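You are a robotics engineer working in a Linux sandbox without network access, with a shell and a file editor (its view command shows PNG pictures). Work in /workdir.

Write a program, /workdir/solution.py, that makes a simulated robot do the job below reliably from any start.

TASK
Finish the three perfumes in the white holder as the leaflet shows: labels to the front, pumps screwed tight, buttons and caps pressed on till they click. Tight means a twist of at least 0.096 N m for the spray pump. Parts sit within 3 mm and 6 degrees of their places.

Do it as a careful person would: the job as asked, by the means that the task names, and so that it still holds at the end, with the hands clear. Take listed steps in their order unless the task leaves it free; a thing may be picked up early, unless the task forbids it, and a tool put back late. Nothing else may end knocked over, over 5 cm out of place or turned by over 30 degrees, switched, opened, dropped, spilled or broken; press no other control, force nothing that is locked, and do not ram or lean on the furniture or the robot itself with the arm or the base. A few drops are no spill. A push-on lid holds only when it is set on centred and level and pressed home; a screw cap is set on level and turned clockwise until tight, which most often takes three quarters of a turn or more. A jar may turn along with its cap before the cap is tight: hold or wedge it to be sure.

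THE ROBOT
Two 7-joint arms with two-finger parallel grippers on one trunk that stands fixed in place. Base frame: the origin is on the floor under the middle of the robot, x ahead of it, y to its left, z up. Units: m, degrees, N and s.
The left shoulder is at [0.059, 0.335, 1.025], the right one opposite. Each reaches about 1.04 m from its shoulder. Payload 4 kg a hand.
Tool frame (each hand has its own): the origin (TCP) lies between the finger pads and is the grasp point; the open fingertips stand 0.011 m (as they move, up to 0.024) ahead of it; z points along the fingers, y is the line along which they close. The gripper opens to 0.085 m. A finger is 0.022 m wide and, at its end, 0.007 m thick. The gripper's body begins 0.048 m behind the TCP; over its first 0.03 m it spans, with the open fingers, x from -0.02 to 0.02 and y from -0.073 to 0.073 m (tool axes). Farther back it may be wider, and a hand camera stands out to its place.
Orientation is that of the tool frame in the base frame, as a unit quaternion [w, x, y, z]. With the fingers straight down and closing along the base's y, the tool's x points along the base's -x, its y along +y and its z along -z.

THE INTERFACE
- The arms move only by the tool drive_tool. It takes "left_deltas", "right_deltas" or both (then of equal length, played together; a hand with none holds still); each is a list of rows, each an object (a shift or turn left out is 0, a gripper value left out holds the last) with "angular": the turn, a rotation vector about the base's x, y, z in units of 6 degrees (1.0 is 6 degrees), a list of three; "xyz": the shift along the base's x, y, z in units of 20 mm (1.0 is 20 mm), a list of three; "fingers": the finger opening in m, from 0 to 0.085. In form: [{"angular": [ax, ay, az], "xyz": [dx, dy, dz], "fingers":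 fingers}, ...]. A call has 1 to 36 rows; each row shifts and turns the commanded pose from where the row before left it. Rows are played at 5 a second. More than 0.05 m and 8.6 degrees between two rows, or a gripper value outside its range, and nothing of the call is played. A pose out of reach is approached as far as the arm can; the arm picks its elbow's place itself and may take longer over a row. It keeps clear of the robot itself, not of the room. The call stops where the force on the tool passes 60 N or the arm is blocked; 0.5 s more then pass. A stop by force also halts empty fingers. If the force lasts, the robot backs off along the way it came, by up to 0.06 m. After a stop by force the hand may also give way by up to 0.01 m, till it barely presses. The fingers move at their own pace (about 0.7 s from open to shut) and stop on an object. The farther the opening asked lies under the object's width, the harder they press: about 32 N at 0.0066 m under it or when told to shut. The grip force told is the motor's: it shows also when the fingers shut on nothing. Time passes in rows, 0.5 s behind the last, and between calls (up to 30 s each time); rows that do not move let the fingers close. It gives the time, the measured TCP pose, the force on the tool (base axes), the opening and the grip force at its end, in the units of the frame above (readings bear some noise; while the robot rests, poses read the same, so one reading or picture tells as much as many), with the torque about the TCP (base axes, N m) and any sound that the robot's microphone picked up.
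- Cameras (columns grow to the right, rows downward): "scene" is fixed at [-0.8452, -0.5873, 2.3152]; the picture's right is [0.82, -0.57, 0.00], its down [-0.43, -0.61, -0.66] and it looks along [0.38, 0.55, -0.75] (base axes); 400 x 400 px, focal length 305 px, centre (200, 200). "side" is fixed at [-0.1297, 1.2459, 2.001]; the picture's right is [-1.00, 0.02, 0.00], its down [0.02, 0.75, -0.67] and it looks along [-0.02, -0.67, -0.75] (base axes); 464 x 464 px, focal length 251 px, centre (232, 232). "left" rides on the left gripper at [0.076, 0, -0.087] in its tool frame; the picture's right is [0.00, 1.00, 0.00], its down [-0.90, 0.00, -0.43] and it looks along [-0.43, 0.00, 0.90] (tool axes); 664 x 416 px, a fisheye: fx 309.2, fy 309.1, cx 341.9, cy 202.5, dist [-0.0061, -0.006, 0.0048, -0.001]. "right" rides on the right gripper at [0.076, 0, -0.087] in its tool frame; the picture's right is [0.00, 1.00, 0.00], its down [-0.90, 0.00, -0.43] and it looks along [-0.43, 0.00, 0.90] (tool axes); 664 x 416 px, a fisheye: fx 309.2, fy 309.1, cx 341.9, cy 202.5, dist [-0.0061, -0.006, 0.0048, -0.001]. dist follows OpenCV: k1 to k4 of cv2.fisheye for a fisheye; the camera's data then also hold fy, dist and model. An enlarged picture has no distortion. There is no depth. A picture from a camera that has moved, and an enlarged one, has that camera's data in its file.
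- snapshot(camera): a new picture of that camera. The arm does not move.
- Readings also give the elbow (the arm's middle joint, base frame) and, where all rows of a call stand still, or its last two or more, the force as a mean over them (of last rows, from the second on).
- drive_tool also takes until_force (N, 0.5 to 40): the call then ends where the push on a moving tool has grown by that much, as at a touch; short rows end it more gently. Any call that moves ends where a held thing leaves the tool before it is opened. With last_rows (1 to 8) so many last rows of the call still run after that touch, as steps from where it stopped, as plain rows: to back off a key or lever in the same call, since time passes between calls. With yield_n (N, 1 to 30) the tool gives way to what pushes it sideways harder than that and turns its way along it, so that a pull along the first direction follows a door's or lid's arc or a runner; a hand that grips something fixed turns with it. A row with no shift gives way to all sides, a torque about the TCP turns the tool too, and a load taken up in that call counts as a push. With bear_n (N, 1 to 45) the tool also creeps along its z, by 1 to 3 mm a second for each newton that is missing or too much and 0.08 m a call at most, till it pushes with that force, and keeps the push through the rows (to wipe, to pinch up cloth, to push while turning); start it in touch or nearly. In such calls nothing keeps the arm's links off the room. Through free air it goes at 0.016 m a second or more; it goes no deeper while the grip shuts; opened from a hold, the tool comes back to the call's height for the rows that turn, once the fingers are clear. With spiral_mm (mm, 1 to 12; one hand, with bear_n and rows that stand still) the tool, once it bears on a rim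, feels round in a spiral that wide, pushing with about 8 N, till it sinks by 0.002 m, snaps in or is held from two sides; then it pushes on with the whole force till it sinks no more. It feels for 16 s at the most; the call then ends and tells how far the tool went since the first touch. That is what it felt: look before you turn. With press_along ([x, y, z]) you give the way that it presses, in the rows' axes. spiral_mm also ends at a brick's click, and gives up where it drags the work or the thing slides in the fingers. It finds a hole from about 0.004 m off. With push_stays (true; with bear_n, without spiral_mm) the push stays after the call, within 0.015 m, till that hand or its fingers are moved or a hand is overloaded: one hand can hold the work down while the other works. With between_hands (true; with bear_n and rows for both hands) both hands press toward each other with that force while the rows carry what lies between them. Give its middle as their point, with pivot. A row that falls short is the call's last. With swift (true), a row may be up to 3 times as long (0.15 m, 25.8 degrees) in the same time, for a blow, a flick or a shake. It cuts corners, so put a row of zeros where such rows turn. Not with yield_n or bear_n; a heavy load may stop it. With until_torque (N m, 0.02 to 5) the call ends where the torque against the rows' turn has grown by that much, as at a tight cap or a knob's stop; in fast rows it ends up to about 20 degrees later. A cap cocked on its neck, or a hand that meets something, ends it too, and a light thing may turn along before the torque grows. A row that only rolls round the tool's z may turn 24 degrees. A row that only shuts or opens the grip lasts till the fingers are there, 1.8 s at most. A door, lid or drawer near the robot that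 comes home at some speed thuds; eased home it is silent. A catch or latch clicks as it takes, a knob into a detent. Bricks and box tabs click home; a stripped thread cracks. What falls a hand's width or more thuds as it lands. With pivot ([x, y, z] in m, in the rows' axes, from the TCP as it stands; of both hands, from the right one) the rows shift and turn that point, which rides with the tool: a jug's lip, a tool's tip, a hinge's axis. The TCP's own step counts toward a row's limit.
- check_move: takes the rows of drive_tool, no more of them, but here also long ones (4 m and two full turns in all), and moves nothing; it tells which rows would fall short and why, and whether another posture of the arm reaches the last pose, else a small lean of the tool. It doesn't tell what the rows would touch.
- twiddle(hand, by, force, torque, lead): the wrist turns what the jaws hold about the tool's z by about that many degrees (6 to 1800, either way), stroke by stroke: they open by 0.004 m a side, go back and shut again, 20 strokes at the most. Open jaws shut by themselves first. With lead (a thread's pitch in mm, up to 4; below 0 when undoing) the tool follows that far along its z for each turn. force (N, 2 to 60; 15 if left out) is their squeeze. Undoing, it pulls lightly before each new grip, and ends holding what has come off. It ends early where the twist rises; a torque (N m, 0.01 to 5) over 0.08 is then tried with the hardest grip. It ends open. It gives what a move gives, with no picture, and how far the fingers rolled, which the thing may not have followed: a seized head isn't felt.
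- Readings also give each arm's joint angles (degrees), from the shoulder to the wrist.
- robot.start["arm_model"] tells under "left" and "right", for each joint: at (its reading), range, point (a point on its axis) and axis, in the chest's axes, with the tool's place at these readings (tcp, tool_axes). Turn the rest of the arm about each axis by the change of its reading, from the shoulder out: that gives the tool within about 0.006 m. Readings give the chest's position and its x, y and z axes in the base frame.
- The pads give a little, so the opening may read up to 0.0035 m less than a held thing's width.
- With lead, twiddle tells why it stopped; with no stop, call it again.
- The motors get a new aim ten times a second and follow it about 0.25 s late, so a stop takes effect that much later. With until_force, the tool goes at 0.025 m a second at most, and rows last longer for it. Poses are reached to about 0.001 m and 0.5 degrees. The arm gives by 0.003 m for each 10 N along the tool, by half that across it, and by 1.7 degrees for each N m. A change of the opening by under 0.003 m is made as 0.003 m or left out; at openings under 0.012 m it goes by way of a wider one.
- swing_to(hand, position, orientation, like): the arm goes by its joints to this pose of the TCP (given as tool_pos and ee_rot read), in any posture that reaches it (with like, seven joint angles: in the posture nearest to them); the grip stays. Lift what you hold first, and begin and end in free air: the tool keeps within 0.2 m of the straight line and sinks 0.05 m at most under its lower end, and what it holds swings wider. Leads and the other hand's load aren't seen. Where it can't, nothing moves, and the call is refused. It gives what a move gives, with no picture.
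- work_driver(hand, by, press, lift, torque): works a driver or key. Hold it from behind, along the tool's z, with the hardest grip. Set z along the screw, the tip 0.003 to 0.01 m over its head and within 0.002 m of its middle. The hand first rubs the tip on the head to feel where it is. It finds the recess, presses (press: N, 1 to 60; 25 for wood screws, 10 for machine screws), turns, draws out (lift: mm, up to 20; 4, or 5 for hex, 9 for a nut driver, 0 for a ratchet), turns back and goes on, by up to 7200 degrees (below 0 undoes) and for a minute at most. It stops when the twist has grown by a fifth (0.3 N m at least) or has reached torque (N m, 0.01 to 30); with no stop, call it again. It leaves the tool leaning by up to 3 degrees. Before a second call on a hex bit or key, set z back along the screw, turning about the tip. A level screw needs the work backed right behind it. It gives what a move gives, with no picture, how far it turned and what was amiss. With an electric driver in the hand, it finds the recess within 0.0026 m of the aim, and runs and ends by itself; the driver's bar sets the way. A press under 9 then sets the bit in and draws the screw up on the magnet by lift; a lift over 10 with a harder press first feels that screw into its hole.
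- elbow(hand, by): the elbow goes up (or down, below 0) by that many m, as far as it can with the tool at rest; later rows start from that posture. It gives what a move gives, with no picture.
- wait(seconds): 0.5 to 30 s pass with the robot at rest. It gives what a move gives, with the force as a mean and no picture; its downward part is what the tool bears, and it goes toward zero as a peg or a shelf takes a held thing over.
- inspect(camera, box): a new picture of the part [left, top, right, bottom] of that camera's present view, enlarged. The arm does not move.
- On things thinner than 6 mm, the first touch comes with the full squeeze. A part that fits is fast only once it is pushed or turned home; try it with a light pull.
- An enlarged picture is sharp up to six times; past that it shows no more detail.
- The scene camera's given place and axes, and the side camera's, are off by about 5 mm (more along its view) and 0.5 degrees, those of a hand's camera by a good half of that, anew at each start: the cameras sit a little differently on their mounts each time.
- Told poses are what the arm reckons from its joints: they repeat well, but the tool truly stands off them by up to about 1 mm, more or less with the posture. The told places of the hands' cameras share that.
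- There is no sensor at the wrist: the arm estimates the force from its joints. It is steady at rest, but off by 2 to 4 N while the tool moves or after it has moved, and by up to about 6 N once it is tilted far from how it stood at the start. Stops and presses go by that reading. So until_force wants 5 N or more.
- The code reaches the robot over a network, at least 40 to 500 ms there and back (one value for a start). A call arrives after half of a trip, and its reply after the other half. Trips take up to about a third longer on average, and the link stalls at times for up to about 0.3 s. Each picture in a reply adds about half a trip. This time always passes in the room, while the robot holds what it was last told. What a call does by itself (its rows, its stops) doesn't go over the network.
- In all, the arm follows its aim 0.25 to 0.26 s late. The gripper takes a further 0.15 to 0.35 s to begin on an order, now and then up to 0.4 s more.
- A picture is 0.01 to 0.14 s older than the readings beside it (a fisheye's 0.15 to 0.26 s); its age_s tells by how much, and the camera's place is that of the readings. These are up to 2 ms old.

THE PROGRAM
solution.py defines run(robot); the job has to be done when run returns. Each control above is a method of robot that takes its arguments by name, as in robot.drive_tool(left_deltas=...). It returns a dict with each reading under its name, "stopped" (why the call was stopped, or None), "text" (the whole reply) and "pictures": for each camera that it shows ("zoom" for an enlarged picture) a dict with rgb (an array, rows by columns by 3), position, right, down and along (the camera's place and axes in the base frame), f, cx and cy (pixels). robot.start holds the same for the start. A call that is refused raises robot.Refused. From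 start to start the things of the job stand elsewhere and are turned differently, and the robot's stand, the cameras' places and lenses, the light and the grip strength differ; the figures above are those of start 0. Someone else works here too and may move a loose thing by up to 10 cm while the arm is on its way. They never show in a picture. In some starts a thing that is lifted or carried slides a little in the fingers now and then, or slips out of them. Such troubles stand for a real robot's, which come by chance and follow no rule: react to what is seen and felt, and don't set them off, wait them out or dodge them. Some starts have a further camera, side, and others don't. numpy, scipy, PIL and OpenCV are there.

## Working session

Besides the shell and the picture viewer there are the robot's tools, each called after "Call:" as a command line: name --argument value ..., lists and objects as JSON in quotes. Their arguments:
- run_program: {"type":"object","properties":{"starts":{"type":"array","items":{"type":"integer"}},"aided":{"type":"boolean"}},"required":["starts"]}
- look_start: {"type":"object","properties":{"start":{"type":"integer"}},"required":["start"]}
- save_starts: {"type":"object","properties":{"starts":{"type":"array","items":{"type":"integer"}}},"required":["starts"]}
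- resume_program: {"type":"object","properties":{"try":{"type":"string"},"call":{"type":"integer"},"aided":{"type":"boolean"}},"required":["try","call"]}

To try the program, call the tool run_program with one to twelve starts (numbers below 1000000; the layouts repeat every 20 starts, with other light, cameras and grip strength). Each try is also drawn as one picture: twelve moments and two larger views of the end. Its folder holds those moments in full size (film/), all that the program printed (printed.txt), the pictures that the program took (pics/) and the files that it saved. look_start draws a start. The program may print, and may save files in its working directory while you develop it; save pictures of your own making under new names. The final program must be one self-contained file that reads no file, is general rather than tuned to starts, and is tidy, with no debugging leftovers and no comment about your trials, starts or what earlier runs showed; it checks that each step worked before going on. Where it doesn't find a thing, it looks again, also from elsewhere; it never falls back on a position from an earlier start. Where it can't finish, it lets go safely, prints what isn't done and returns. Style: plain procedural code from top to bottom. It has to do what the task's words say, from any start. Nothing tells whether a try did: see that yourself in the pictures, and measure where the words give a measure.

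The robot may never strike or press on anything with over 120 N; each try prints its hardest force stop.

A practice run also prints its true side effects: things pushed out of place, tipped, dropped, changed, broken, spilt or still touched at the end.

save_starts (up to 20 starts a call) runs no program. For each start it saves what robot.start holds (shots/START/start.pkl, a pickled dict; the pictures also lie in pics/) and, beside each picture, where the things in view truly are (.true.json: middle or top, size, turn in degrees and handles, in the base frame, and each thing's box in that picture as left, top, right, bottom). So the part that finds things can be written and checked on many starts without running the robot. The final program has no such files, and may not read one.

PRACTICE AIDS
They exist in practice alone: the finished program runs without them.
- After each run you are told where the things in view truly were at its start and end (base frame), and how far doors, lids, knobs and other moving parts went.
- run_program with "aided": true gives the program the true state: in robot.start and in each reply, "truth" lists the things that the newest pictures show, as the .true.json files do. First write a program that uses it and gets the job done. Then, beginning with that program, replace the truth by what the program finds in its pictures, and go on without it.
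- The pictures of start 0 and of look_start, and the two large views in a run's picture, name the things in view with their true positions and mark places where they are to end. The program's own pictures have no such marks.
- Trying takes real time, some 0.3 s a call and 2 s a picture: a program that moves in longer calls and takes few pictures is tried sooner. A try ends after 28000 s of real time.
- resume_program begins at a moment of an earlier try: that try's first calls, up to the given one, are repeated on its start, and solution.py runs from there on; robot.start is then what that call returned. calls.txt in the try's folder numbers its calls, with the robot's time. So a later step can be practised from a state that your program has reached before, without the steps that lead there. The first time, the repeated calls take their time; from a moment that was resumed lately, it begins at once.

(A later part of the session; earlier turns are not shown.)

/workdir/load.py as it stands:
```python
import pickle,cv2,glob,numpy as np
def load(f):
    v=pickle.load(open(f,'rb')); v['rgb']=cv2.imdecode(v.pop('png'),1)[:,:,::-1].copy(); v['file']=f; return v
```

```bash
cd /workdir && cat src/i_plan.py src/k_job.py src/dbg.py src/x_drop.py
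```

```text
# ----------------------------------------------------------- planning grasps

def support(key):
    colour, kind = key
    return HOLDER if kind == 'bottle' else (colour, SEATS[kind][0])


def seat(key, below=None):
    """Where a part belongs on the thing below it."""
    colour, kind = key
    if below is None:
        below = S['things'][support(key)] if support(key) in S['fitted'] else seat(support(key))
    return below @ pose((0, POCKETS[colour] * (kind == 'bottle'), SEATS[kind][1] * MM))


def pad_pose(span, tilt, low, depth):
    """The tool in a part's frame, with the pads' lowest corner at `low` and their foremost `depth` past the axis."""
    R, side = hand_turn(0, tilt), np.copysign(1, tilt)
    corners = np.array([(-0.011, 0, fingertip(span)), (0.011, 0, fingertip(span))]) @ R.T
    return pose((side * (depth - (side * corners[:, 0]).max()), 0, low - corners[:, 2].min()), R)


def with_openings(kind, G, span, cost, **more):
    """A grasp with the fingers opened wide, and with them opened just enough."""
    return [dict(G=G, span=span, opening=round(span + spare, 3), kind=kind, cost=cost + extra, **more)
            for spare, extra in ((0.011, 0), (0.006, 0.7))]


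def stand_off(kind, U, hold, span):
    """The least shift from the seat at which the camera sees the seat past the fingers and the part in them."""
    ahead = rot(Z, hand_angles(U[:3, :3])[0]) @ X
    offsets = np.array(list(itertools.product(range(-30, 61, 5), (0, 12, 24))))
    shifts = ((offsets[:, 1:] + SEATS[kind][2] + 10) * Z - offsets[:, :1] * ahead) * MM
    ring = (U @ hold)[:3, 3] + circle(0, 0, *AIMS[kind][::-1])[1:] * MM
    points = place(np.linalg.inv(U), (ring - shifts[:, None]).reshape(-1, 3))
    angles = np.degrees(np.arctan2(*(points - EYE).T[::2]))
    seen = (-58 < angles) & (angles < 5) & ~hidden(shape(boxes=jaws(span)), points, EYE, 0.0005)
    seen &= ~hidden(SHAPES[kind], *(place(np.linalg.inv(hold), p) for p in (points, EYE)), 0.001)
    return shifts[(np.minimum(seen.reshape(len(shifts), -1).mean(1), 0.9) - np.linalg.norm(offsets, axis=1) / 200).argmax()]


@functools.cache
def fitting_grasps(kind):
    """The grasps in which a part can be put in its place."""
    width_mm, (bottom, top), lows, depths = GRIPS[kind]
    sides = ((0, 46), (180, 46), (90, 30), (270, 30)) if kind == 'bottle' else ((0, width_mm),)
    found = []
    for (turn, span), tilt, low, depth in itertools.product(sides, TILTS, lows, depths):
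        G = pose(R=rot(Z, turn)) @ pad_pose(span * MM, tilt, low * MM, depth * MM)
        x, _, z = place(np.linalg.inv(G), np.outer(np.arange(bottom, top) + 0.5, Z) * MM).T
        past = (fingertip(span * MM) - z)[(abs(x) < 0.0105) & (z < fingertip(span * MM) - 0.001)] / MM
        if len(past) >= 6:
            shallow = 3 * np.exp(-past.mean() / 1.8) + 1.8 / (1 + (past.max() / (0.24 * width_mm)) ** 8)
            cost = shallow + 2 * max(0, 1 - len(past) / min(top - bottom, 20)) + 0.01 * abs(depth - 11)
            trouble = abs(tilt - 30 * (kind == 'button')) / 150 + (abs(tilt) / 100) ** 8 + 2.5 * (tilt < 0)
            away = stand_off(kind, G, np.linalg.inv(G), span * MM) @ G[:3, :3]
            found += with_openings(kind, G, span * MM, cost, trouble=trouble, away=away)
    return found


@functools.cache
def shifting_grasps(kind):
    """The grasps in which a part can be set down elsewhere: also from its other end, end to end, by its tube or its boss."""
    found = list(fitting_grasps(kind))
    if kind != 'pump':
        centre = SHAPES[kind]['centre']
        found += [dict(way, G=pose(centre, rot(X, 180)) @ pose(-centre) @ way['G']) for way in found]
    if kind in ('cap', 'button'):
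        length = SHAPES[kind]['corners'][:, 2].max()
        for flip, depth, aside in itertools.product((90, -90), GRIPS[kind][3][:2], (0, 7, -7)):
            G = pose((fingertip(length) - depth * MM, aside * MM, length / 2), rot(X, flip) @ hand_turn(0, -90))
            found += with_openings(kind, G, length, 0.5 + abs(aside) / 7)
    if kind == 'pump':
        collar = [(22.2, tilt, 3 + (depth + 10) * np.tan(np.radians(tilt - 90)), depth, cost)
                  for tilt in (100, 105, 110) for depth, cost in ((10, 0.5), (6.5, 1.2), (4, 2.5))]
        tube = [(3, tilt, low, 8, cost) for tilt in (60, 75, 90, 100, 110, 125) for low, cost in ((-38, 2.8), (-52, 3.0))]
        for (span, tilt, low, depth, cost), flip in itertools.product(collar + tube + [(14, 100, 17.5, 5, 3.8)], (1, -1)):
            found += with_openings(kind, pad_pose(span * MM, flip * tilt, low * MM, depth * MM), span * MM, cost)
    return found


def way_out(U):
    """The steepest way up along the pads."""
    return unit(Z - U[:3, 1] * U[2, 1])


def over(hand, U):
    """The pose from which the fingers come down on a grasp; where the arm's reach ends, it lies a little nearer."""
    T = moved(U, HOVER * way_out(U))
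    return moved(T, -max(0, stretch(hand, T) - 0.72) * unit(T[:3, 3] - WRIST * T[:3, 2] - S['shoulder'][hand]))


def cramp(maps, U, shifts, points):
    """What it costs that the points come close to other things while the tool moves by these shifts."""
    return CRAMP[room(maps, (place(U, points) + np.array(shifts)[:, None]).reshape(-1, 3))]


def stances(T, way, maps, key=None):
    """The poses that hold a part at T in this grasp (with `key`: on its seat), as (cost, hand, pose), the best first."""
    hold, found = np.linalg.inv(way['G']), []
    points = np.vstack([hand_points(way['opening']), hand_points(way['span'])[:400]])
    for spin in [0] if way['kind'] == 'bottle' else range(0, 360, 15 if abs(T[2, 2]) > 0.9 else 6):
        U = T @ pose(R=rot(Z, spin)) @ way['G']
        if U[2, 2] > (0.05 if key else -0.15) or abs(U[2, 1]) > 0.45:
            continue
        away = U[:3, :3] @ way['away'] if key else HOVER * way_out(U)
        efforts = [(max(strain(hand, U), strain(hand, moved(U, away * (1 if key else 0.2)))), hand) for hand in HANDS]
        if min(efforts)[0] < np.inf:
            cost = cramp(maps, U, [0 * Z, away * 0.4, away], points) + 3 * abs(U[2, 1])
            if key:
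                cost += way['trouble'] + cramp(maps, U, [away, away * [0.5, 0.5, 1]], part_points(key[1], hold))
            else:
                cost += 1.5 * (1 + U[2, 2])
            found += [(cost + effort, hand, U) for effort, hand in efforts if cost + effort < np.inf]
    return sorted(found, key=lambda stance: stance[0])


def own_stack(key):
    return [other for other in S['fitted'] if other[0] == key[0]] + [key]


def pairs(way, picks, puts):
    """The best ways to pick and put with one hand, as (cost, hand, grasp, pick pose, put pose)."""
    return [(way['cost'] + pick[0] + put[0] + 0.2 * (hand not in S['out']), hand, way, pick[2], put[2]) for hand in HANDS
            for pick in [pick for pick in picks if pick[1] == hand][:2] for put in [put for put in puts if put[1] == hand][:5:2]]


def direct_plans(key, T):
    """Ways to bring a part from T to its seat, the best first."""
    here, there, found = skylines([key]), skylines(own_stack(key)), []
    for way in fitting_grasps(key[1]):
        picks = stances(T, way, here)
        if picks:
            found += pairs(way, picks, stances(seat(key), way, there, key))
    return sorted(found, key=lambda plan: plan[0])


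def takeable(key, without=()):
    """Whether there is room to take a part where it is, were these other things gone."""
    maps = skylines([key, *without])
    return any(stances(S['things'][key], way, maps) for way in shifting_grasps(key[1]))


def free_space(key):
    """How much room a part would have in each cell of the ground."""
    return np.minimum(np.minimum(clearings(skylines([key])[0]), (ground()[..., :2] - S['edges']).min(-1) + 0.02), 0.1)


def free_places(key, near):
    """Poses in which a part could rest on the table with room all round it."""
    cells, space = ground(), free_space(key)
    merit = np.where(on_table(cells, 0.05) & (cells[..., 0] < 0.72) & (space > 0.04),
                     space - 0.08 * np.linalg.norm(cells - near, axis=-1) - 0.15 * abs(cells[..., 0] - 0.58), -np.inf)
    found = []
    while len(found) < 4 and merit.max() > -np.inf:
        found.append(cells[np.unravel_index(merit.argmax(), merit.shape)])
        merit[np.linalg.norm(cells - found[-1], axis=-1) < 0.1] = -np.inf
    rests = attitudes(key[1])[:None if key[1] == 'bottle' else 2]
    return [spun(moved(A, spot), spot, turn) for spot in found for A in rests
            for turn in range(0, 1 if looks_round(key[1], A) else 360, 45)]


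def relay_plans(key, T):
    """Ways to set a part down where it can be taken better, the best first; the cost counts the way on from there."""
    maps, found = skylines([key]), []
    picks = [(way, stances(T, way, maps)) for way in shifting_grasps(key[1])]
    picks = sorted((pick for pick in picks if pick[1]), key=lambda pick: pick[0]['cost'] + pick[1][0][0])[:10]
    for there in free_places(key, T[:3, 3]):
        plans = [plan for way, stance in picks for plan in pairs(way, stance, stances(there, way, maps))]
        if plans:
            found.append((min(plan[0] for plan in plans) + 2 * np.linalg.norm((there - T)[:3, 3]), there, plans))
    good = []
    for _, there, plans in sorted(found, key=lambda option: option[0])[:30]:
        onward = min([plan[0] for plan in direct_plans(key, there)[:1]] + [6])
        good += [(plan[0] + onward, *plan[1:]) for plan in plans]
        if onward < 2 and len(good) > 20:
            break
    return sorted(good, key=lambda plan: plan[0])


def push_ways(key):
    """The shifts by which a part could be pushed without meeting anything, each with its cost; the best first."""
    T, skyline, space, found = S['things'][key], skylines([key])[0], free_space(key), []
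    for angle, length in itertools.product(range(0, 360, 15), (0.03, 0.06, 0.1)):
        shift = rot(Z, angle) @ X * length
        met = (above(skyline, place(T, SHAPES[key[1]]['corners']) + np.linspace([0 * Z], [shift], 20)) < -0.004).sum(1)
        end = middle(key[1], T) + shift
        if met.max() <= met[0] and on_table(end, 0.05):
            found.append((10 * length + 10 * abs(end[0] - 0.6) - 100 * min(space[tuple(cell(end) // 4)], 0.05), shift))
    return sorted(found, key=lambda way: way[0])


def push_plans(key):
    """Ways to push a part with shut fingers to where it has more room, as (cost, hand, pose, shift); the best first."""
    T, points, found = S['things'][key], hand_points(0.0), []
    maps, around = skylines([key]), skylines()
    foot = np.r_[middle(key[1], T)[:2], max(TABLE, place(T, SHAPES[key[1]]['corners'])[:, 2].min()) + 0.0025]
    for cost, shift in push_ways(key):
        ahead = rot(Z, azimuth(shift))
        for heading, roll, pitch, aside in itertools.product(range(0, 360, 90), (0, 15, -15, 32, -32), (0, -15, -32, 15), (0, 6, -6)):
            R = ahead @ rot((roll, pitch, 0)) @ hand_turn(heading)
            tips = points[:400] @ R.T
            U = pose(foot + ahead @ Y * aside * MM - fingertip(0) * R[:, 2] * [1, 1, 0] - tips[:, 2].min() * Z, R)
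            backs = (moved(U, -back * unit(shift)) for back in np.arange(0.012, 0.048, 0.003))
            U = next((U for U in backs if above(around[0], tips + U[:3, 3]).min() > 0), None)
            for hand in HANDS * (U is not None):
                effort = max(strain(hand, U), strain(hand, moved(U, shift))) + np.hypot(roll, pitch) / 40 + abs(aside) / 8
                if effort < np.inf:
                    effort += cramp(around, U, [0 * Z, 0.02 * Z, 0.05 * Z], points) / 2 + cramp(maps, U, np.linspace(0, shift, 8), points)
                    found += [(cost + effort, hand, U, shift)] * bool(effort < np.inf)
        if len(found) > 30:
            break
    return sorted(found, key=lambda plan: plan[0])


# ------------------------------------------------------------------- the job

def attempt(what, action, *arguments):
    """Run an action; if it goes wrong, say so. Tells whether it went through."""
    try:
        action(*arguments)
    except (Trouble, S['robot'].Refused) as trouble:
        print('%s: %s' % (what, trouble))
        log('TROUBLE', what, trouble)
        return False
    return True


def free_hands():
    """After a mishap, set down what is held and draw the hands back from the work."""
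    for hand in list(S['out']):
        for _ in range(2):
            if S['held'] and holding(hand):
                attempt('setting down', put_aside, hand)
        if S['held'] and holding(hand):
            drive(hand, [at_height(tool(hand), TABLE)], 0.005, until_force=8)
            grip(hand, S['span'] + 0.011)
        S['held'] = None
        draw_back(hand)


def find_holder():
    for shift in LOOKOUTS:
        survey(shift)
        if HOLDER in S['things']:
            return
    raise Trouble('it is nowhere to be seen')


def find_missing():
    """Search for the parts whose place is not known, so that nothing runs into them."""
    for key in PARTS:
        if key not in S['things'] and S['searches'][key] < 2:
            attempt('%s %s' % key, locate, key)


def do_step(kind):
    """Fit this kind of part to each perfume that is ready for it. A part that gives trouble waits for its next turn."""
    for _, key in itertools.product(range(8), PARTS):
        if key[1] == kind and key not in S['fitted'] and ready(key):
            checkpoint(key)
            find_missing()
            if key in S['things'] and not attempt('%s %s' % key, fit, key):
                free_hands()


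def run(robot):
    if not resume(robot):
        begin(robot)
    try:
        if HOLDER in S['things'] or attempt('holder', find_holder):
            for kind in STEPS:
                do_step(kind)
    except Exception as error:
        log('ERROR', __import__('traceback').format_exc())
        print('cannot go on: %r' % error)
        attempt('letting go', free_hands)
    for hand in HANDS:
        attempt('%s hand' % hand, park, hand)
    for colour, kind in PARTS:
        if (colour, kind) not in S['fitted']:
            print('not done: the %s of the %s perfume' % (kind, colour))

import pickle, time
LOG = open('log.txt', 'w')
def log(*a):
    print(*[np.round(x, 4).tolist() if isinstance(x, np.ndarray) else (round(x, 4) if isinstance(x, float) else x) for x in a], file=LOG, flush=True)
_zoom = zoom
CNT = [0]
def zoom(hand, centre, size):
    v = _zoom(hand, centre, size)
    CNT[0] += 1
    w = {k: x for k, x in v.items() if k not in ('rgb', 'maps', 'covers')}
    w['png'] = cv2.imencode('.jpg', v['rgb'][:, :, ::-1], [1, 97, cv2.IMWRITE_JPEG_SAMPLING_FACTOR, cv2.IMWRITE_JPEG_SAMPLING_FACTOR_444])[1]
    w['rigid'] = True; w['centre'] = centre; w['truth'] = S['now'].get('truth'); w['tag'] = S.get('tag'); w['world'] = {k: S.get(k) for k in ('things', 'hue', 'edges', 'held', 'fitted', 'span')}
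    pickle.dump(w, open('v%03d.pkl' % CNT[0], 'wb'))
    log('  zoom', CNT[0], hand, S.get('tag') if isinstance(S.get('tag'), str) else S.get('tag')[:2])
    return v
_note = note
def note(hand, reply, aim=None):
    r = _note(hand, reply, aim)
    extra = {k: v for k, v in reply.items() if not k.startswith(('left_', 'right_', 'chest', 'left joints', 'right joints', 'stopped in')) and k not in ('t', 'text', 'pictures', 'truth', 'stopped')}
    log('   ', hand[0], reply['t'], tool(hand)[:3, 3], np.round(hand_angles(tool(hand)[:3, :3]), 1), 'err', None if aim is None else np.round(1000 * (tool(hand) - aim)[:3, 3], 1), 'F', force(hand), 'M', reply[hand + '_ft_torque'], 'w', width(hand), 'J', ' '.join('%d' % j for j in joints(hand)), ';', reply['stopped'] or '', extra or '')
    return r
_feasible = feasible
def feasible(hand, path):
    rows = [row for row, _ in rows_through(S['aim'][hand], path)]
    try:
        t = S['robot'].check_move(**{hand + '_deltas': rows})['text']
    except S['robot'].Refused as e:
        log('    refused', e); return False
    if 'fall short' in t: log('    check', len(rows), t[:150])
    return 'fall short' not in t
def say(r): log('      TEXT', ' | '.join(l for l in r['text'].split('\n') if not l.startswith(('left_', 'right_', 'chest', 't:', 'left joints', 'right joints'))))
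NCP = [0]
def checkpoint(key):
    NCP[0] += 1
    if NCP[0] > 45 or S['now']['t'] > 3200: raise SystemExit('too many attempts')
    log('CHECKPOINT', NCP[0], key, S['now']['t'], 'cpu', round(time.process_time()))
    state = {k: v for k, v in S.items() if k not in ('robot', 'now', 'lens')}
    state['lens'] = {h: dict(p, rgb=np.zeros(p['rgb'].shape, np.uint8)) for h, p in S['lens'].items()}
    import gzip; pickle.dump(state, gzip.open('s%03d.pkl.gz' % NCP[0], 'wb'))
RESUME = None
def resume(robot):
    if RESUME:
        import gzip; S.update(pickle.load(gzip.open(RESUME, 'rb')), robot=robot, now=robot.start)
    return RESUME

# practice only: the fingers are opened on the way, to see how the program picks up after a dropped part
DROP = dict(at=None, done=set(), rng=None)
_pick = pick
def pick(hand, key, way, U):
    _pick(hand, key, way, U)
    if DROP['rng'] is None: DROP['rng'] = np.random.default_rng(int(S['lens']['left']['rgb'].sum()))
    DROP['at'] = None
    if key not in DROP['done'] and DROP['rng'].random() < 0.5:
        DROP['at'] = S['now']['t'] + DROP['rng'].uniform(1.5, 9)
    DROP['done'].add(key)
_drive = drive
def drive(hand, path, step=0.04, fingers=None, **options):
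    rows = rows_through(S['aim'][hand], path, step, 8.0)
    if S['held'] and DROP['at'] and S['now']['t'] + 0.2 * len(rows) + 0.5 > DROP['at']:
        n = int(np.clip((DROP['at'] - S['now']['t']) / 0.2, 0, len(rows) - 1)); DROP['at'] = None
        part = rows[:n + 3][-36:] if n < 33 else rows[:36]; n = min(n, 33)
        deltas = [dict(row, fingers=S['span'] + 0.006) if k >= n else row for k, (row, _) in enumerate(part)]
        reply = note(hand, S['robot'].drive_tool(**{hand + '_deltas': deltas}), part[-1][1])
        rest(hand)
        log('DROP', S['held'][0], (part[min(n + 1, len(part) - 1)][1] @ S['held'][1])[:3, 3], 'holder', S['things'][HOLDER][:3, 3])
        S['now']['stopped'] = 'the held thing left the tool'
        raise Trouble('dropped for practice')
    return _drive(hand, path, step, fingers, **options)
```

```bash
cd /workdir && cat src/j_handle.py; cat t35.py t36.py
```

```text
# ------------------------------------------------------ picking up and setting down

def refit(view, key, T, rise):
    """Fit a thing that should be near T, and at its height within about `rise` mm.

    Gives (pose, clearness); the clearness is NaN if other things hide it."""
    kind = key[1]
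    view = among(view, {other: T for other, T in S['things'].items() if other not in own_stack(key)})
    if S['held']:
        view['covers'].append((SHAPES[S['held'][0][1]], view['tool'] @ S['held'][1]))
    if len(outline(view, form_of(kind, T), T, 0.001)[0]) < 25:
        log('sight', key, 'hidden')
        return T, np.nan
    turn = 10 if kind in STEPS else 0.5
    near = fit_near([view], kind, T, 0.005, turn)[1]
    found, clear, evidence = refine([view], form_of(kind, T), near, pose(middle(kind, near)), (3, 3, rise, 0, 0, turn / 2), 0.0015)
    log('sight', key, found[:3, 3], np.round(1000 * (found - T)[:3, 3], 1), clear, round(evidence * 1000))
    return found, clear * (evidence > 0.006)


def sight(hand, key, T, rise=0.3, centre=None):
    """Find a thing near T in a new picture from where the hand is."""
    form = form_of(key[1], T)
    S['tag'] = 'sight', key, T, rise
    centre = place(T, form['centre']) if centre is None else centre
    return refit(zoom(hand, centre, min(0.13, 0.02 + 2.3 * form['radius'])), key, T, rise)


def look_in_hand(hand):
    """Measure how the part lies between the pads now; tells whether it shows there."""
    key, hold = S['held']
    form, U = SHAPES[key[1]], tool(hand)
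    S['tag'] = 'held', key, hold
    view = zoom(hand, place(U @ hold, form['centre']), 0.02 + 2.3 * form['radius'])
    U = tool(hand)
    axes = U @ pose(middle(key[1], hold) * [1, 0, 1], rot(Y, -41))
    fits = [(*refine([view], form, U @ hold, axes, (2, 0.4, 1, 0.7, 2, 0.7), 0.001), 1.15)]
    # It may have slid or turned between the pads; of fits that are as good, the nearest counts.
    far = min(0.024, form['radius'])
    shifts = np.array([(x, y, 0) for x in np.arange(-far, far, 0.0006) for y in (-0.0006, 0, 0.0006)]) @ axes[:3, :3].T
    for depth in np.arange(-4, 7) / 6:
        poses = [nudged(U @ hold, axes, np.array([0, 0, depth * far / MM, 0, turn, 0])) for turn in range(-24, 25, 3)]
        T = search([view], form, poses, shifts, 0.0006)[1]
        fits.append((*refine([view], form, T, axes, (2, 0.4, 1.5, 0.7, 3, 0.7), 0.001), 1 - 0.2 * abs(depth)))
    T, clear, _, _ = max(fits, key=lambda fit: fit[2] * fit[3] if fit[2] > 0 else -1)
    if key[1] == 'pump':
        poses = [nudged(T, T @ pose(0.01 * Z), np.r_[0, 0, 0, lean * unit(np.cross(Z, U[:3, 1] @ T[:3, :3]))]) for lean in np.arange(-5, 5.1, 0.5)]
        T, clear, _ = refine([view], form, search([view], form, poses, np.zeros((1, 3)), 0.0006)[1], axes, (1, 0.4, 1, 0.7, 1, 0.7), 0.001)
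    change = np.linalg.inv(axes) @ T @ np.linalg.inv(U @ hold) @ axes
    log('in hand', key, np.round(1000 * change[:3, 3], 1), np.round(rotvec(change[:3, :3]), 1), round(clear, 2), 'first', round(fits[0][1], 2), [round(1000 * f[2]) for f in fits])
    if clear > 0.33:
        S['held'] = key, np.linalg.inv(U) @ T
    return clear > 0.33


def reach_for(hand, key, U, rise=0.3):
    """From above the grasp U, bring the open fingers round a part, following it by sight."""
    grasp = np.linalg.inv(S['things'][key]) @ U
    for stages in ((0.012, 0.004, 0), (0,), (0,), ()):
        T, clear = sight(hand, key, S['things'][key], rise)
        if clear < 0.35:
            if key not in S['seated']:
                del S['things'][key]
            raise Trouble('it is no longer there')
        S['things'][key], U = T, T @ grasp
        miss = np.linalg.inv(U) @ tool(hand)
        if (abs(miss[:3, 3]) < (0.001, 0.0015, 0.001)).all() and angle_between(U, tool(hand)) < 4:
            return
        creep(hand, [moved(U, height * way_out(U)) for height in stages], until_force=9)
    if (tool(hand) - U)[2, 3] > 0.002:
        raise Trouble('the fingers met something on the way down')


def holding(hand):
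    return S['span'] - 0.0025 < width(hand) < S['span'] + 0.002


def pick(hand, key, way, U):
    grasp = np.linalg.inv(S['things'][key]) @ U
    reach_for(hand, key, U)
    S['span'] = way['span']
    grip(hand, max(0, way['span'] - 0.004))
    if not holding(hand):
        grip(hand, way['opening'])
        way['cost'] += 1
        raise Trouble('the fingers did not close on it')
    # The pads centre the part and square it up.
    S['origin'] = S['things'].pop(key)
    hold = np.linalg.inv(tool(hand)) @ S['origin']
    point = place(hold, grasp[:3, 3])
    S['held'] = key, pose(point * [1, 0, 1], swing((hold @ grasp)[:3, 1], Y)) @ pose(-point) @ hold


def draw_back(hand):
    U = tool(hand)
    drive(hand, [moved(U, 0.012 * way_out(U)), over(hand, U)], 0.015)


def let_go(hand, T, opening):
    """Open the fingers round a part that now rests at T, and draw them back."""
    S['things'][S['held'][0]], S['held'] = T, None
    grip(hand, opening)
    draw_back(hand)


def fetch(key, to_seat):
    """Pick a part up, if a hand can; gives the hand, its opening, the pose for the part and whether that is its seat."""
    T = S['things'][key]
    plans = [(*plan, True) for plan in direct_plans(key, T)] if to_seat else []
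    for patient in (False, True):
        if patient or not plans or plans[0][0] > 3.3:
            plans = sorted(plans + [(plan[0] + 1, *plan[1:], False) for plan in relay_plans(key, T)], key=lambda plan: plan[0])
        maps = skylines([key])
        for cost, hand, way, U, V, final in plans[:15]:
            hold = np.linalg.inv(U) @ T
            away = V[:3, :3] @ way['away'] if final else 0.02 * way_out(V)
            points = np.vstack([hand_points(way['span']), part_points(key[1], hold)])
            carry = next(ways(hand, U, moved(V, away), maps, points, True), None)
            log('plan', key, cost, hand, final, way['span'], way['opening'], np.round(hand_angles(U[:3, :3])), np.round(hand_angles(V[:3, :3])), np.round(1000 * way['G'][:3, 3]), bool(carry))
            if carry:
                use(hand)
                if travel(hand, over(hand, U), [U, *thinned(carry), V, aloft(hand, V)], way['opening']):
                    pick(hand, key, way, U)
                    return hand, way['opening'], V @ np.linalg.inv(U) @ T, final
        plans = plans[15:]
    return None


def set_down(hand, opening, T):
    """Bring the held part to rest at T on the table."""
    V = T @ np.linalg.inv(S['held'][1])
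    if not travel(hand, moved(V, 0.02 * way_out(V)), [V]):
        return False
    if width(hand) > 0.01:
        look_in_hand(hand)
    V = T @ np.linalg.inv(S['held'][1])
    creep(hand, [moved(V, 0.006 * way_out(V))], until_force=8)
    creep(hand, [moved(V, -0.0005 * Z)], 0.002, until_force=6)
    let_go(hand, T, opening)
    return True


def put_aside(hand):
    """Set the held part down where it came from, or wherever there is room."""
    key, hold = S['held']
    way = dict(G=np.linalg.inv(hold), span=S['span'], opening=round(S['span'] + 0.011, 3), kind=key[1])
    maps = skylines()
    places = free_places(key, tool(hand)[:3, 3]) + ([S['origin']] if S['origin'][2, 3] < TABLE + 0.05 else [])
    options = [(cost, U) for T in places for cost, side, U in stances(T, way, maps) if side == hand]
    drive(hand, [moved(S['aim'][hand], 0.01 * Z)], 0.01)
    any(set_down(hand, way['opening'], U @ hold) for _, U in sorted(options, key=lambda option: option[0])[:40])


# ------------------------------------------------------------ fitting parts

def seating_pose(key, T, below):
    """The tool pose that puts the held part, now at T, on its seat; a round part keeps its turn."""
    target = seat(key, below)
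    if key[1] != 'bottle':
        target = pose(target[:3, 3], swing(T[:3, 2], Z) @ T[:3, :3])
    return target @ np.linalg.inv(S['held'][1])


def line_up(hand, key, T):
    """Hover beside the seat and measure the part in the fingers and what it goes on; gives the seating pose."""
    below = support(key)
    for _ in range(3):
        V = seating_pose(key, T, S['things'][below])
        hover = moved(V, stand_off(key[1], V, S['held'][1], S['span']))
        if np.linalg.norm((hover - tool(hand))[:3, 3]) < 0.07 and angle_between(hover, tool(hand)) < 30:
            creep(hand, [at_height(tool(hand), max(hover[2, 3], tool(hand)[2, 3])), hover])
        elif not travel(hand, hover, [V]):
            raise Trouble('its place cannot be reached')
        if holding(hand) and key[1] != 'pump':
            grip(hand, S['span'] - 0.01)
        if not holding(hand) or not look_in_hand(hand):
            raise Trouble('it slipped out')
        known = S['things'][below]
        found, clear = sight(hand, below, known, 0.8, seat(key)[:3, 3] if below == HOLDER else None)
        if clear < 0.4 or np.linalg.norm((found - known)[:3, 3]) > (0.007 if below == HOLDER else 0.0045):
            found = known
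        S['things'][below] = at_height(found, known[2, 3])
        T = tool(hand) @ S['held'][1]
        V = seating_pose(key, T, found)
        if angle_between(V, tool(hand)) < 5:
            break
    pads = place(V, hand_points(S['span'])[:400])
    if pads[:, 2].min() < seat(key, found)[2, 3] + {'bottle': 22, 'pump': -2, 'button': -1.7, 'cap': 2}[key[1]] * MM:
        raise Trouble('it has slid too far in the fingers')
    return V


def short_of(hand, V):
    return (tool(hand) - V)[2, 3] / MM


def insert(hand, kind, V):
    """Lower the held part onto its seat and push; tells whether it went home. A button or cap must click."""
    entry = SEATS[kind][2]
    S['heard'] = ''
    creep(hand, [moved(V, (entry + height) * MM * Z) for height in (10, 6, 2.5)])
    log('   miss', np.round(1000 * (tool(hand) - V)[:3, 3], 1))
    # Each stage: the height to go to, the step (both in mm) and the force that ends it.
    stages = {'bottle': ((11, 1.5, 8), (-1.5, 3, 8)), 'pump': ((58, 2, 7), (18, 5, 7), (9, 2, 7), (1.5, 1.5, 7)),
              'button': ((-8, 1, 10),), 'cap': ((18, 5, 9), (-10, 1.5, 13))}[kind]
    all(creep(hand, [moved(V, height * MM * Z)], step * MM, until_force=newtons) for height, step, newtons in stages)
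    if kind == 'bottle' and short_of(hand, V) > 6:
        rows = [{'xyz': [0, 0, 0]}] * 3
        note(hand, S['robot'].drive_tool(**{hand + '_deltas': rows}, bear_n=10, spiral_mm=4, press_along=[0, 0, -1]))
    if kind in ('bottle', 'pump'):
        log('insert', kind, np.round(1000 * (tool(hand) - V)[:3, 3], 1))
        return short_of(hand, V) < 6.5
    if 'snap' not in S['heard'] and -3 < short_of(hand, V) < 3:
        drive(hand, [moved(V, -0.014 * Z)], 0.001, until_force=15)
    log('insert', kind, np.round(1000 * (tool(hand) - V)[:3, 3], 1), S['heard'])
    if 'snap' not in S['heard']:
        # It may still catch as the push eases; then it must not be lifted any farther.
        S['aim'][hand] = pressed = tool(hand)
        drive(hand, [moved(pressed, 0.006 * Z)], 0.002)
        rest(hand)
        if 'snap' in S['heard']:
            drive(hand, [pressed], 0.002, until_force=6)
    return 'snap' in S['heard']


def put_in_place(hand, key, opening, T):
    """Seat the held part and let go of it. If it does not go in where it is seen, try round about."""
    kind = key[1]
    for x, y in ((0, 0), (0, 0), (1, 0), (-1, 0), (0, 1), (0, -1)):
        V = line_up(hand, key, T)
        T = V @ S['held'][1]
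        aside = rot(Z, hand_angles(V[:3, :3])[0]) @ (x, y, 0) * (1.2 if kind == 'button' else 2) * MM
        home = insert(hand, kind, moved(V, aside))
        if not holding(hand):
            raise Trouble('it slipped out')
        if home:
            S['seated'].add(key)
            return let_go(hand, seat(key), opening)
        S['aim'][hand] = tool(hand)
        drive(hand, [moved(at_height(tool(hand), V[2, 3]), (SEATS[kind][2] + 10) * MM * Z)], 0.01)
    raise Trouble('it does not go into its place')


def screw(key):
    """Take a pump that sits on its bottle from above, and screw it tight."""
    way = dict(G=pad_pose(0.0222, 0, 0.003, 0.011), span=0.0222, opening=0.033, kind='pump')
    T = S['things'][key]
    options = stances(T, way, skylines(own_stack(key)))
    for _, hand, U in sorted(options, key=lambda stance: stance[0] + 0.3 * (stance[1] not in S['out']))[:12]:
        use(hand)
        if travel(hand, over(hand, U), [U], way['opening']):
            break
    else:
        raise Trouble('no hand can take it from above')
    reach_for(hand, key, U, 2)
    for _ in range(3):
        reply = note(hand, S['robot'].twiddle(hand=hand, by=900, force=20, torque=0.16, lead=2))
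        S['rolled'][key] = S['rolled'].get(key, 0) + abs(reply['fingers rolled'])
        if reply['stopped'] and S['rolled'][key] > 540:
            break
    grip(hand, way['opening'])
    draw_back(hand)
    if 'torque asked' not in (reply['stopped'] or ''):
        raise Trouble('it does not get tight')


def confirm(key, rise=0.0):
    """Look whether a part sits on its seat, or `rise` above it; if it does not, it has to be found anew."""
    kind, hand = key[1], min(S['out'])
    T = moved(seat(key), rise * Z)
    for sides in ((), (180, 150, 210), (90, 270, 120, 240)):
        if sides:
            S['tag'] = 'sight', key, T, 2
            found, clear = refit(peer(middle(kind, T), sides, 35, 0.04 + 2.4 * form_of(kind, T)['radius'], own_stack(key)), key, T, 2)
        elif np.linalg.norm((tool(hand) - T)[:3, 3]) < 0.15:
            found, clear = sight(hand, key, T, 2)
        else:
            continue
        if clear > 0.4 and (abs(found - T)[:3, 3] < (0.0045, 0.0045, 0.003)).all():
            S['things'][key] = at_height(found, T[2, 3])
            return
    S['seated'].discard(key)
    S['things'].pop(key)
    raise Trouble('it does not sit in its place')


def bring(key, to_seat):
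    """Take a part to its seat, or else to a better place on the table; tells whether a hand could take it."""
    locate(key)
    plan = fetch(key, to_seat)
    if plan:
        hand, opening, T, final = plan
        if final:
            put_in_place(hand, key, opening, T)
        elif not set_down(hand, opening, T):
            raise Trouble('it cannot be set down')
    return bool(plan)


def ready(key):
    return all((key[0], earlier) in S['fitted'] for earlier in STEPS[:STEPS.index(key[1])])


def push(key):
    """Push a part a little way along the table with shut fingers; tells whether a hand could."""
    for _, hand, U, shift in push_plans(key)[:20]:
        use(hand)
        log('push', key, hand, np.round(hand_angles(U[:3, :3])), U[:3, 3], shift)
        if travel(hand, over(hand, U), [U, moved(U, shift), over(hand, moved(U, shift))], 0.0):
            if creep(hand, [moved(U, height * Z) for height in (0.03, 0.012, 0)], until_force=8):
                drive(hand, [moved(S['aim'][hand], 1.15 * shift)], 0.003, until_force=10)
                S['things'][key] = moved(S['things'][key], (tool(hand) - U)[:3, 3] * [0.87, 0.87, 0])
            draw_back(hand)
            return True
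    return False


def make_room(key):
    """Take away a loose part that hems this one in, or else push this one clear."""
    gaps = {other: np.linalg.norm(middle(other[1], T) - middle(key[1], S['things'][key]))
            for other, T in others(key).items() if other in PARTS and other not in S['seated']}
    near = [other for other in sorted(gaps, key=gaps.get) if gaps[other] < 0.13]
    culprits = [] if takeable(key) else [other for other in near if takeable(key, [other])]
    for other in culprits + [key] * (key[1] != 'bottle') + near:
        if push(key) if other == key else bring(other, other[1] == key[1] and ready(other)):
            return
    raise Trouble('no hand can take it where it is')


def fit(key):
    """Bring one part from the table to its place and make it fast, or take it a step nearer to that."""
    if key not in S['seated'] and not bring(key, True):
        make_room(key)
    if key in S['seated']:
        if key[1] == 'pump':
            confirm(key, 0.0035 * (key not in S['rolled']))
            screw(key)
        confirm(key)
        S['fitted'].add(key)
# random layouts, planner only
exec(open("/workdir/dev.py").read())
import time
def outline2(k,T):
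    out=[]
    for hl in SHAPES[k[1]]['hulls']:
        h=cv2.convexHull(place(T,hl)[:,:2].astype(np.float32))[:,0]; out.append(h)
    return out
def layout(seed):
    r=np.random.default_rng(seed); w=pickle.load(open(f'/tmp/world{seed%20}.pkl','rb')); H=w['things'][HOLDER]; hy=H[1,3]
    S.clear(); S.update(w); S['things']=th={HOLDER:H}
    def put(key,A,xr,yr,gap,turn=180):
        sky=skylines(); fixed=skylines([k for k in th if k not in(HOLDER,REST)])[0]>0; loose=(skylines([HOLDER,REST])[3]>0)
        for _ in range(3000):
            p=np.array([r.uniform(*xr),hy+r.uniform(*yr),TABLE]); T=spun(moved(A,p),p,r.uniform(-turn,turn))
            m=np.zeros(fixed.shape,np.uint8)
            for hl in SHAPES[key[1]]['hulls']: cv2.fillConvexPoly(m,cv2.convexHull(cell(place(T,hl))[:,::-1].astype(np.int32)),1)
            big=cv2.dilate(m,np.ones((2*gap+1,)*2))>0
            if not (fixed&(m>0)).any() and not (loose&big).any() and on_table(place(T,SHAPES[key[1]]['corners']),0.0).all(): th[key]=T; return
        raise Exception(key)
    put(REST,attitudes('rest')[0],(0.54,0.70),(-0.35,-0.21),1,26)
    for c,yr in (('green',(-0.13,0.32)),('pink',(-0.02,0.37)),('purple',(0.08,0.4))): put((c,'bottle'),attitudes('bottle')[0],(0.52,0.85 if r.random()<0.3 else 0.78),yr,12)
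    holes=list(r.permutation([-0.058,0,0.058]))
    for c,p,xr,yr in (('purple',0.9,(0.53,0.7),(-0.35,-0.16)),('pink',0.55,(0.53,0.75),(-0.43,-0.16)),('green',0.2,(0.53,0.65),(-0.24,-0.09))):
        if r.random()<p: th[c,'pump']=th[REST]@pose(holes.pop()*Y)
        else: put((c,'pump'),attitudes('pump')[0],xr,yr,4)
    for c,yr in (('green',(-0.19,0.04)),('pink',(-0.14,0.12)),('purple',(-0.02,0.22))): put((c,'button'),attitudes('button')[int(r.random()<0.3)],(0.51,0.67),yr,10)
    for c in POCKETS: put((c,'cap'),attitudes('cap')[0],(0.51,0.82),(-0.41,0.07),5)
    S.update(shoulder={'left':np.array([0.059,0.335,1.025]),'right':np.array([0.059,-0.335,1.025])},out={'left'},fitted={HOLDER},seated=set(),searches=collections.Counter(),rolled={},held=None,aim={h:np.eye(4) for h in HANDS})
class R:
    class Refused(Exception): pass
OUT=[]
def locate(key): pass
def use(hand): S['out']={hand}
def travel(*a): return True
def pick(hand,key,way,U): S['key']=key; S['w']=way['span']; OUT.append('%s%s'%(key[0][:2],key[1][:2]))
def put_in_place(hand,key,opening,T): S['things'][key]=seat(key); S['seated'].add(key); OUT[-1]+=':%.1f'%LAST[0]
def set_down(hand,opening,T): S['things'][S['key']]=T; OUT[-1]+=':R%.1f/%d'%(LAST[0],S['w']*1000); return True
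def confirm(*a): pass
def screw(*a): pass
def free_hands(): pass
def checkpoint(*a): pass
LAST=[0]
def log(*a):
    if a[0]=='plan': LAST[0]=a[2]
    if a[0]=='TROUBLE': OUT.append('T!')
_print=print
def print(*a,**k): pass
def picture(name):
    im=cv2.applyColorMap(np.clip(np.sqrt(skylines()[0])*15,0,255).astype(np.uint8),cv2.COLORMAP_TURBO)[100:750,250:1500][::-1,::-1].copy()
    for (c,kind),T in S['things'].items():
        i,j=cell(middle(kind,T)); cv2.putText(im,c[:2],(int(im.shape[1]-(j-250))+10,int(750-i)-10),0,0.7,(255,255,255),2)
    cv2.imwrite(name,im)
if __name__=='__main__':
  for seed in range(int(sys.argv[1]),int(sys.argv[2])):
    layout(seed); S['robot']=R; OUT.clear(); t=time.time()
    for kind in STEPS: do_step(kind)
    left=[k for k in PARTS if k not in S['fitted']]
    _print(seed,'%ds'%(time.time()-t),'FAIL' if left else 'ok',' '.join(o for o in OUT if 'R' in o or '!' in o or float(o.split(':')[1])>3.3),left or '',flush=True)
# drops and where the part truly went
import sys,re,glob,pickle,numpy as np
NAME={'bottle':'square bottle','pump':'spray pump','button':'spray button','cap':'tall overcap'}
for d in sorted(glob.glob(f'runs/{sys.argv[1]}_*')):
    L=open(d+'/log.txt').read().split('\n'); z=0; cp=0
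    for i,l in enumerate(L):
        if l.startswith('  zoom'): z=int(l.split()[1])
        if l.startswith('CHECKPOINT'): cp=int(l.split()[1])
        if l.startswith('DROP'):
            c,k=re.findall(r"'(\w+)'",l)[:2]; p,h=[np.array(eval(x)) for x in re.findall(r'\[.*?\]',l)]
            old=[]; new={}
            for n in range(1,z+1): old+=[t for t in pickle.load(open(f'{d}/v{n:03d}.pkl','rb'))['truth'] or [] if t['name']==NAME[k]]
            for n in range(z+1,z+9):
                try:
                    for t in pickle.load(open(f'{d}/v{n:03d}.pkl','rb'))['truth'] or []:
                        if t['name']==NAME[k] and all(np.linalg.norm(np.subtract(t['centre'],o['centre']))>0.003 for o in old[-60:]): new[tuple(np.round(t['centre'],3))]=t
                except FileNotFoundError: pass
            print(d[-4:],'cp',cp,'z',z,c,k,'from',(p-[h[0],h[1],0.74]).round(3),'->',[((np.array(t['centre'])-[0.685,h[1],0.74]).round(3).tolist(),t.get('tilt')) for t in new.values()][-2:])
```

```bash
cd /workdir && cat t29.py; ls runs; nproc; free -g; cat p2.sh dev.py ed.py; python t36.py 031 2>&1 | cut -c1-220
```

```text
# all picks and whether the part left the fingers
import sys,re,glob,collections
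tab=collections.defaultdict(lambda:[0,0])
for f in sorted(glob.glob('runs/02[5-9]_*/log.txt')+glob.glob('runs/03*/log.txt')):
    L=open(f).read().split('CHECKPOINT')[1:]; n=0
    for cp in L:
        P=[l for l in cp.split('\n') if l.startswith('plan') and l.endswith('True')]
        if not P or 'no longer there' in cp: continue
        t=re.sub(r"[][,'()]",' ',P[-1]).split(); kind=t[2]; n+=1
        key=(kind,t[6],'shallow' if (abs(float(t[14]))>=17 or (kind in('button',) and abs(float(t[14]))>=14)) else 'deep')
        slip='left the tool' in cp or 'slipped' in cp
        tab[key][0]+=1; tab[key][1]+=slip
        if slip:
            ls=cp.split('\n'); i=next(i for i,l in enumerate(ls) if 'left the tool' in l or 'slipped' in l)
            mv=[re.sub(r"[][,'()]",' ',l).split() for l in ls[:i+1] if re.match(r'\s+[lr] \d',l)]
            g=max(j for j in range(1,len(mv)) if float(mv[j][mv[j].index('w')+1] if 'w' in mv[j] else 0)>0 and float(mv[j-1][mv[j-1].index('w')+1])>float(t[6])+0.003)
            print(f[5:16],'pick#',n,t[1:3],t[5:7],'U',t[8:11],'V',t[11:14],'G',t[14:17],'gripped t',mv[g][1],'z',mv[g][4],'w',mv[g][mv[g].index('w')+1],'-> t',mv[-1][1],mv[-1][2:5],'w',mv[-1][mv[-1].index('w')+1], 'thud' in cp)
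for k in sorted(tab): print(k,tab[k])
002_start0
003_start0
003_start1
003_start2
003_start5
004_start11
005_start0
006_start1
007_start4
007_start6
007_start7
008_start0
008_start10
008_start13
008_start16
008_start2
008_start5
008_start8
008_start9
009_start1
010_start1
011_start1
012_start1
013_start1
014_start1
015_start1
016_start1
017_start1
018_start1
019_start0
019_start1
019_start2
019_start3
019_start4
019_start5
019_start6
019_start7
019_start8
019_start9
020_start11
020_start12
020_start14
020_start15
021_start11
022_start12
022_start14
022_start15
022_start17
022_start18
022_start19
023_start0
024_start0
024_start1
024_start2
025_start20
025_start21
025_start22
025_start23
025_start24
025_start25
025_start26
025_start27
025_start28
025_start29
025_start30
025_start31
026_start32
026_start33
026_start34
026_start35
026_start36
026_start37
026_start38
026_start39
026_start40
026_start44
026_start46
026_start49
027_start41
027_start42
027_start43
027_start45
027_start47
027_start50
027_start51
027_start53
027_start54
027_start55
027_start64
027_start66
028_start0
029_start0
030_start48
030_start52
030_start56
030_start57
030_start58
030_start59
030_start60
030_start61
030_start62
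030_start63
030_start65
030_start67
031_start1000
031_start1002
031_start1003
031_start1006
031_start1007
031_start1008
031_start1012
031_start1013
031_start1016
031_start1017
2
               total        used        free      shared  buff/cache   available
Mem:               3           0           3           0           0           3
Swap:              0           0           0
(OMP_NUM_THREADS=1 python $1 0 1 2 3 4 5 6 7 8 9 > /tmp/a.txt 2>&1 &  OMP_NUM_THREADS=1 python $1 10 11 12 13 14 15 16 17 18 19 > /tmp/b.txt 2>&1; wait); cat /tmp/a.txt /tmp/b.txt
import sys,glob,os
for f in sorted(glob.glob('/workdir/src/[a-m]_*.py')): exec(compile(open(f).read(),f,'exec'),globals())
from load import load
from mont import mont
import pickle
def prep(v,fix=None,covers=True):
    v=dict(v,maps={},covers=[(shape(boxes=jaws(v['width'])+[PALM]),v['tool'])] if covers else [])
    if fix is not None: v['T']=v['T']@fix
    return v
def draw(v,items,scale=1,gamma=1.0):
    im=cv2.resize((255*(v['rgb'][:,:,::-1]/255)**gamma).astype(np.uint8),None,fx=scale,fy=scale,interpolation=cv2.INTER_CUBIC)
    for it in items:
        form,T=it[:2]; col=it[2] if len(it)>2 else (0,0,255)
        _,px,_=outline(v,form,T,0.001 if pixel_size(v,T[:3,3])<0.0004*scale else 0.002)
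        for u,w in (px+0.5)*scale-0.5: cv2.circle(im,(int(round(u*8)),int(round(w*8))),7,col,-1,cv2.LINE_AA,3)
    return im
def log(*a): print(*[np.round(x, 4).tolist() if isinstance(x, np.ndarray) else (round(x, 4) if isinstance(x, float) else x) for x in a])
def crop(v,items,size,scale=2):
    form,T=items[0][:2]; im=draw(v,items,scale); p=place(T,form['centre']); c=project(v,p)*scale; h=int(size/2/pixel_size(v,p)*scale)
    im=im[max(0,int(c[1])-h):int(c[1])+h,max(0,int(c[0])-h):int(c[0])+h].copy()
    cv2.putText(im,v.get('file','')[-7:-4],(5,24),0,0.8,(0,0,255),2); return im
def camera_pose(p): return pose(p['position'], np.column_stack([p[k] for k in ('right', 'down', 'along')]))
def orth(T): return pose(T[:3,3],Rotation.from_matrix(T[:3,:3]).as_matrix())
_mounts={}
def rigid(v):
    """old runs: give the view the camera pose that the present code would use"""
    if v.get('rigid'): return v
    run=os.path.dirname(v['file'])
    if run not in _mounts:
        keep=S.get('mount'); S['mount']={}
        for f in sorted(glob.glob(run+'/v*.pkl'))[:12]:
            if pickle.load(open(f,'rb'))['tag']=='finger':
                w=load(f); w['T']=camera_pose(w); calibrate(w['hand'],prep(w))
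        _mounts[run]=S['mount']; S['mount']=keep
    return dict(v,T=v['tool']@_mounts[run][v['hand']])
def replay(f):
    """make zoom/tool give the saved view"""
    global zoom,tool
    v=prep(rigid(load(f))); S.update(v['world'])
    zoom=lambda *a: v
    tool=lambda hand: v['tool']
    return v
def sub(p,old,new,cnt=1):
    p='/workdir/src/'+p; s=open(p).read(); assert old in s,(p,old); open(p,'w').write(s.replace(old,new) if cnt==0 else s.replace(old,new,cnt))
def block(p,start,end,new):
    p='/workdir/src/'+p; s=open(p).read(); a=s.index(start); b=s.index(end,a) if end else len(s); open(p,'w').write(s[:a]+new+s[b:])
1000 cp 4 z 29 purple pump from [-0.11  -0.308  0.131] -> [([-0.089, -0.317, 0.017], 104)]
1000 cp 5 z 39 green pump from [-0.004 -0.     0.152] -> [([-0.049, -0.027, 0.02], 110)]
1000 cp 6 z 81 pink pump from [-0.052 -0.056  0.101] -> [([-0.049, -0.017, 0.02], 109)]
1002 cp 2 z 24 green bottle from [0.057 0.214 0.015] -> [([0.051, 0.199, 0.04], 0)]
1002 cp 3 z 36 pink bottle from [0.    0.08  0.034] -> [([0.0, 0.081, 0.048], 0)]
1002 cp 12 z 81 purple pump from [-0.038 -0.154  0.072] -> [([0.033, -0.178, 0.018], 105)]
1002 cp 16 z 113 purple button from [-0.09  -0.024  0.016] -> [([-0.083, -0.036, 0.006], 90)]
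1002 cp 20 z 143 green cap from [0.019 0.001 0.124] -> [([0.134, 0.02, 0.016], 90)]
1003 cp 2 z 17 green bottle from [-0.015  0.     0.042] -> [([-0.023, 0.002, 0.064], 0)]
1003 cp 3 z 38 pink bottle from [0.015 0.221 0.015] -> [([0.015, 0.216, 0.04], 0)]
1003 cp 13 z 75 pink pump from [ 0.025 -0.276  0.069] -> [([0.079, -0.147, 0.017], 104)]
1003 cp 21 z 164 purple button from [-0.    -0.079  0.114] -> [([0.0, -0.079, 0.107], 0)]
1006 cp 2 z 19 green bottle from [-0.001 -0.     0.033] -> [([-0.001, -0.01, 0.053], 24)]
1006 cp 11 z 65 purple pump from [ 0.    -0.081  0.152] -> [([0.0, -0.081, 0.066], 0)]
1006 cp 22 z 153 pink cap from [-0.078 -0.021  0.05 ] -> [([-0.069, -0.003, 0.016], 90)]
1007 cp 1 z 11 purple bottle from [-0.025 -0.08   0.042] -> [([-0.033, -0.077, 0.064], 0)]
1007 cp 3 z 60 pink bottle from [-0.001  0.081  0.033] -> [([0.0, 0.077, 0.051], 8)]
1007 cp 18 z 297 green pump from [-0.085 -0.188  0.03 ] -> [([-0.065, -0.183, 0.023], 118)]
1008 cp 5 z 33 purple pump from [ 0.001 -0.268  0.069] -> [([0.123, -0.247, 0.017], 104)]
1008 cp 6 z 43 green pump from [-0.053 -0.019  0.08 ] -> [([-0.016, -0.025, 0.042], 106)]
1008 cp 18 z 137 purple cap from [ 0.014 -0.073  0.132] -> [([0.068, -0.02, 0.016], 90)]
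1008 cp 19 z 147 pink cap from [0.01  0.083 0.132] -> [([0.145, 0.192, 0.016], 90)]
1012 cp 1 z 11 purple bottle from [-0.065  0.216  0.015] -> [([-0.067, 0.204, 0.04], 0)]
1012 cp 3 z 27 pink bottle from [0.006 0.166 0.035] -> [([0.009, 0.176, 0.04], 0)]
1012 cp 6 z 49 purple pump from [-0.013 -0.072  0.152] -> [([0.111, -0.054, 0.017], 104)]
1012 cp 11 z 92 purple button from [-0.001 -0.079  0.114] -> [([0.0, -0.08, 0.107], 0)]
1012 cp 12 z 132 green button from [-0.034 -0.014  0.112] -> [([-0.105, 0.088, 0.006], 90)]
1012 cp 22 z 185 green cap from [-0.113 -0.414  0.04 ] -> [([-0.109, -0.429, 0.016], 90)]
1013 cp 3 z 30 pink bottle from [0.079 0.083 0.029] -> [([0.098, 0.084, 0.04], 0)]
1013 cp 6 z 55 green pump from [-0.01  -0.002  0.152] -> [([-0.051, 0.03, 0.018], 105)]
1013 cp 7 z 65 pink pump from [-0.099 -0.198  0.046] -> [([-0.085, -0.183, 0.017], 104)]
1013 cp 10 z 85 purple cap from [-0.075  0.079  0.048] -> [([-0.068, 0.079, 0.016], 90)]
1013 cp 18 z 119 pink button from [-0.136 -0.072  0.022] -> [([-0.141, -0.092, 0.006], 90)]
1016 cp 2 z 43 green bottle from [-0.025  0.     0.035] -> [([-0.025, 0.001, 0.064], 0)]
1016 cp 3 z 64 pink bottle from [0.018 0.145 0.042] -> [([0.028, 0.166, 0.04], 0)]
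1016 cp 13 z 101 pink pump from [-0.07  -0.328  0.077] -> [([-0.044, -0.326, 0.017], 104)]
1016 cp 20 z 177 purple cap from [ 0.116 -0.229  0.031] -> [([0.124, -0.205, 0.015], 90)]
1017 cp 2 z 17 green bottle from [0.074 0.071 0.042] -> [([0.076, 0.071, 0.04], 0)]
1017 cp 13 z 105 purple cap from [-0.119 -0.201  0.014] -> [([-0.12, -0.18, 0.015], 90)]
```

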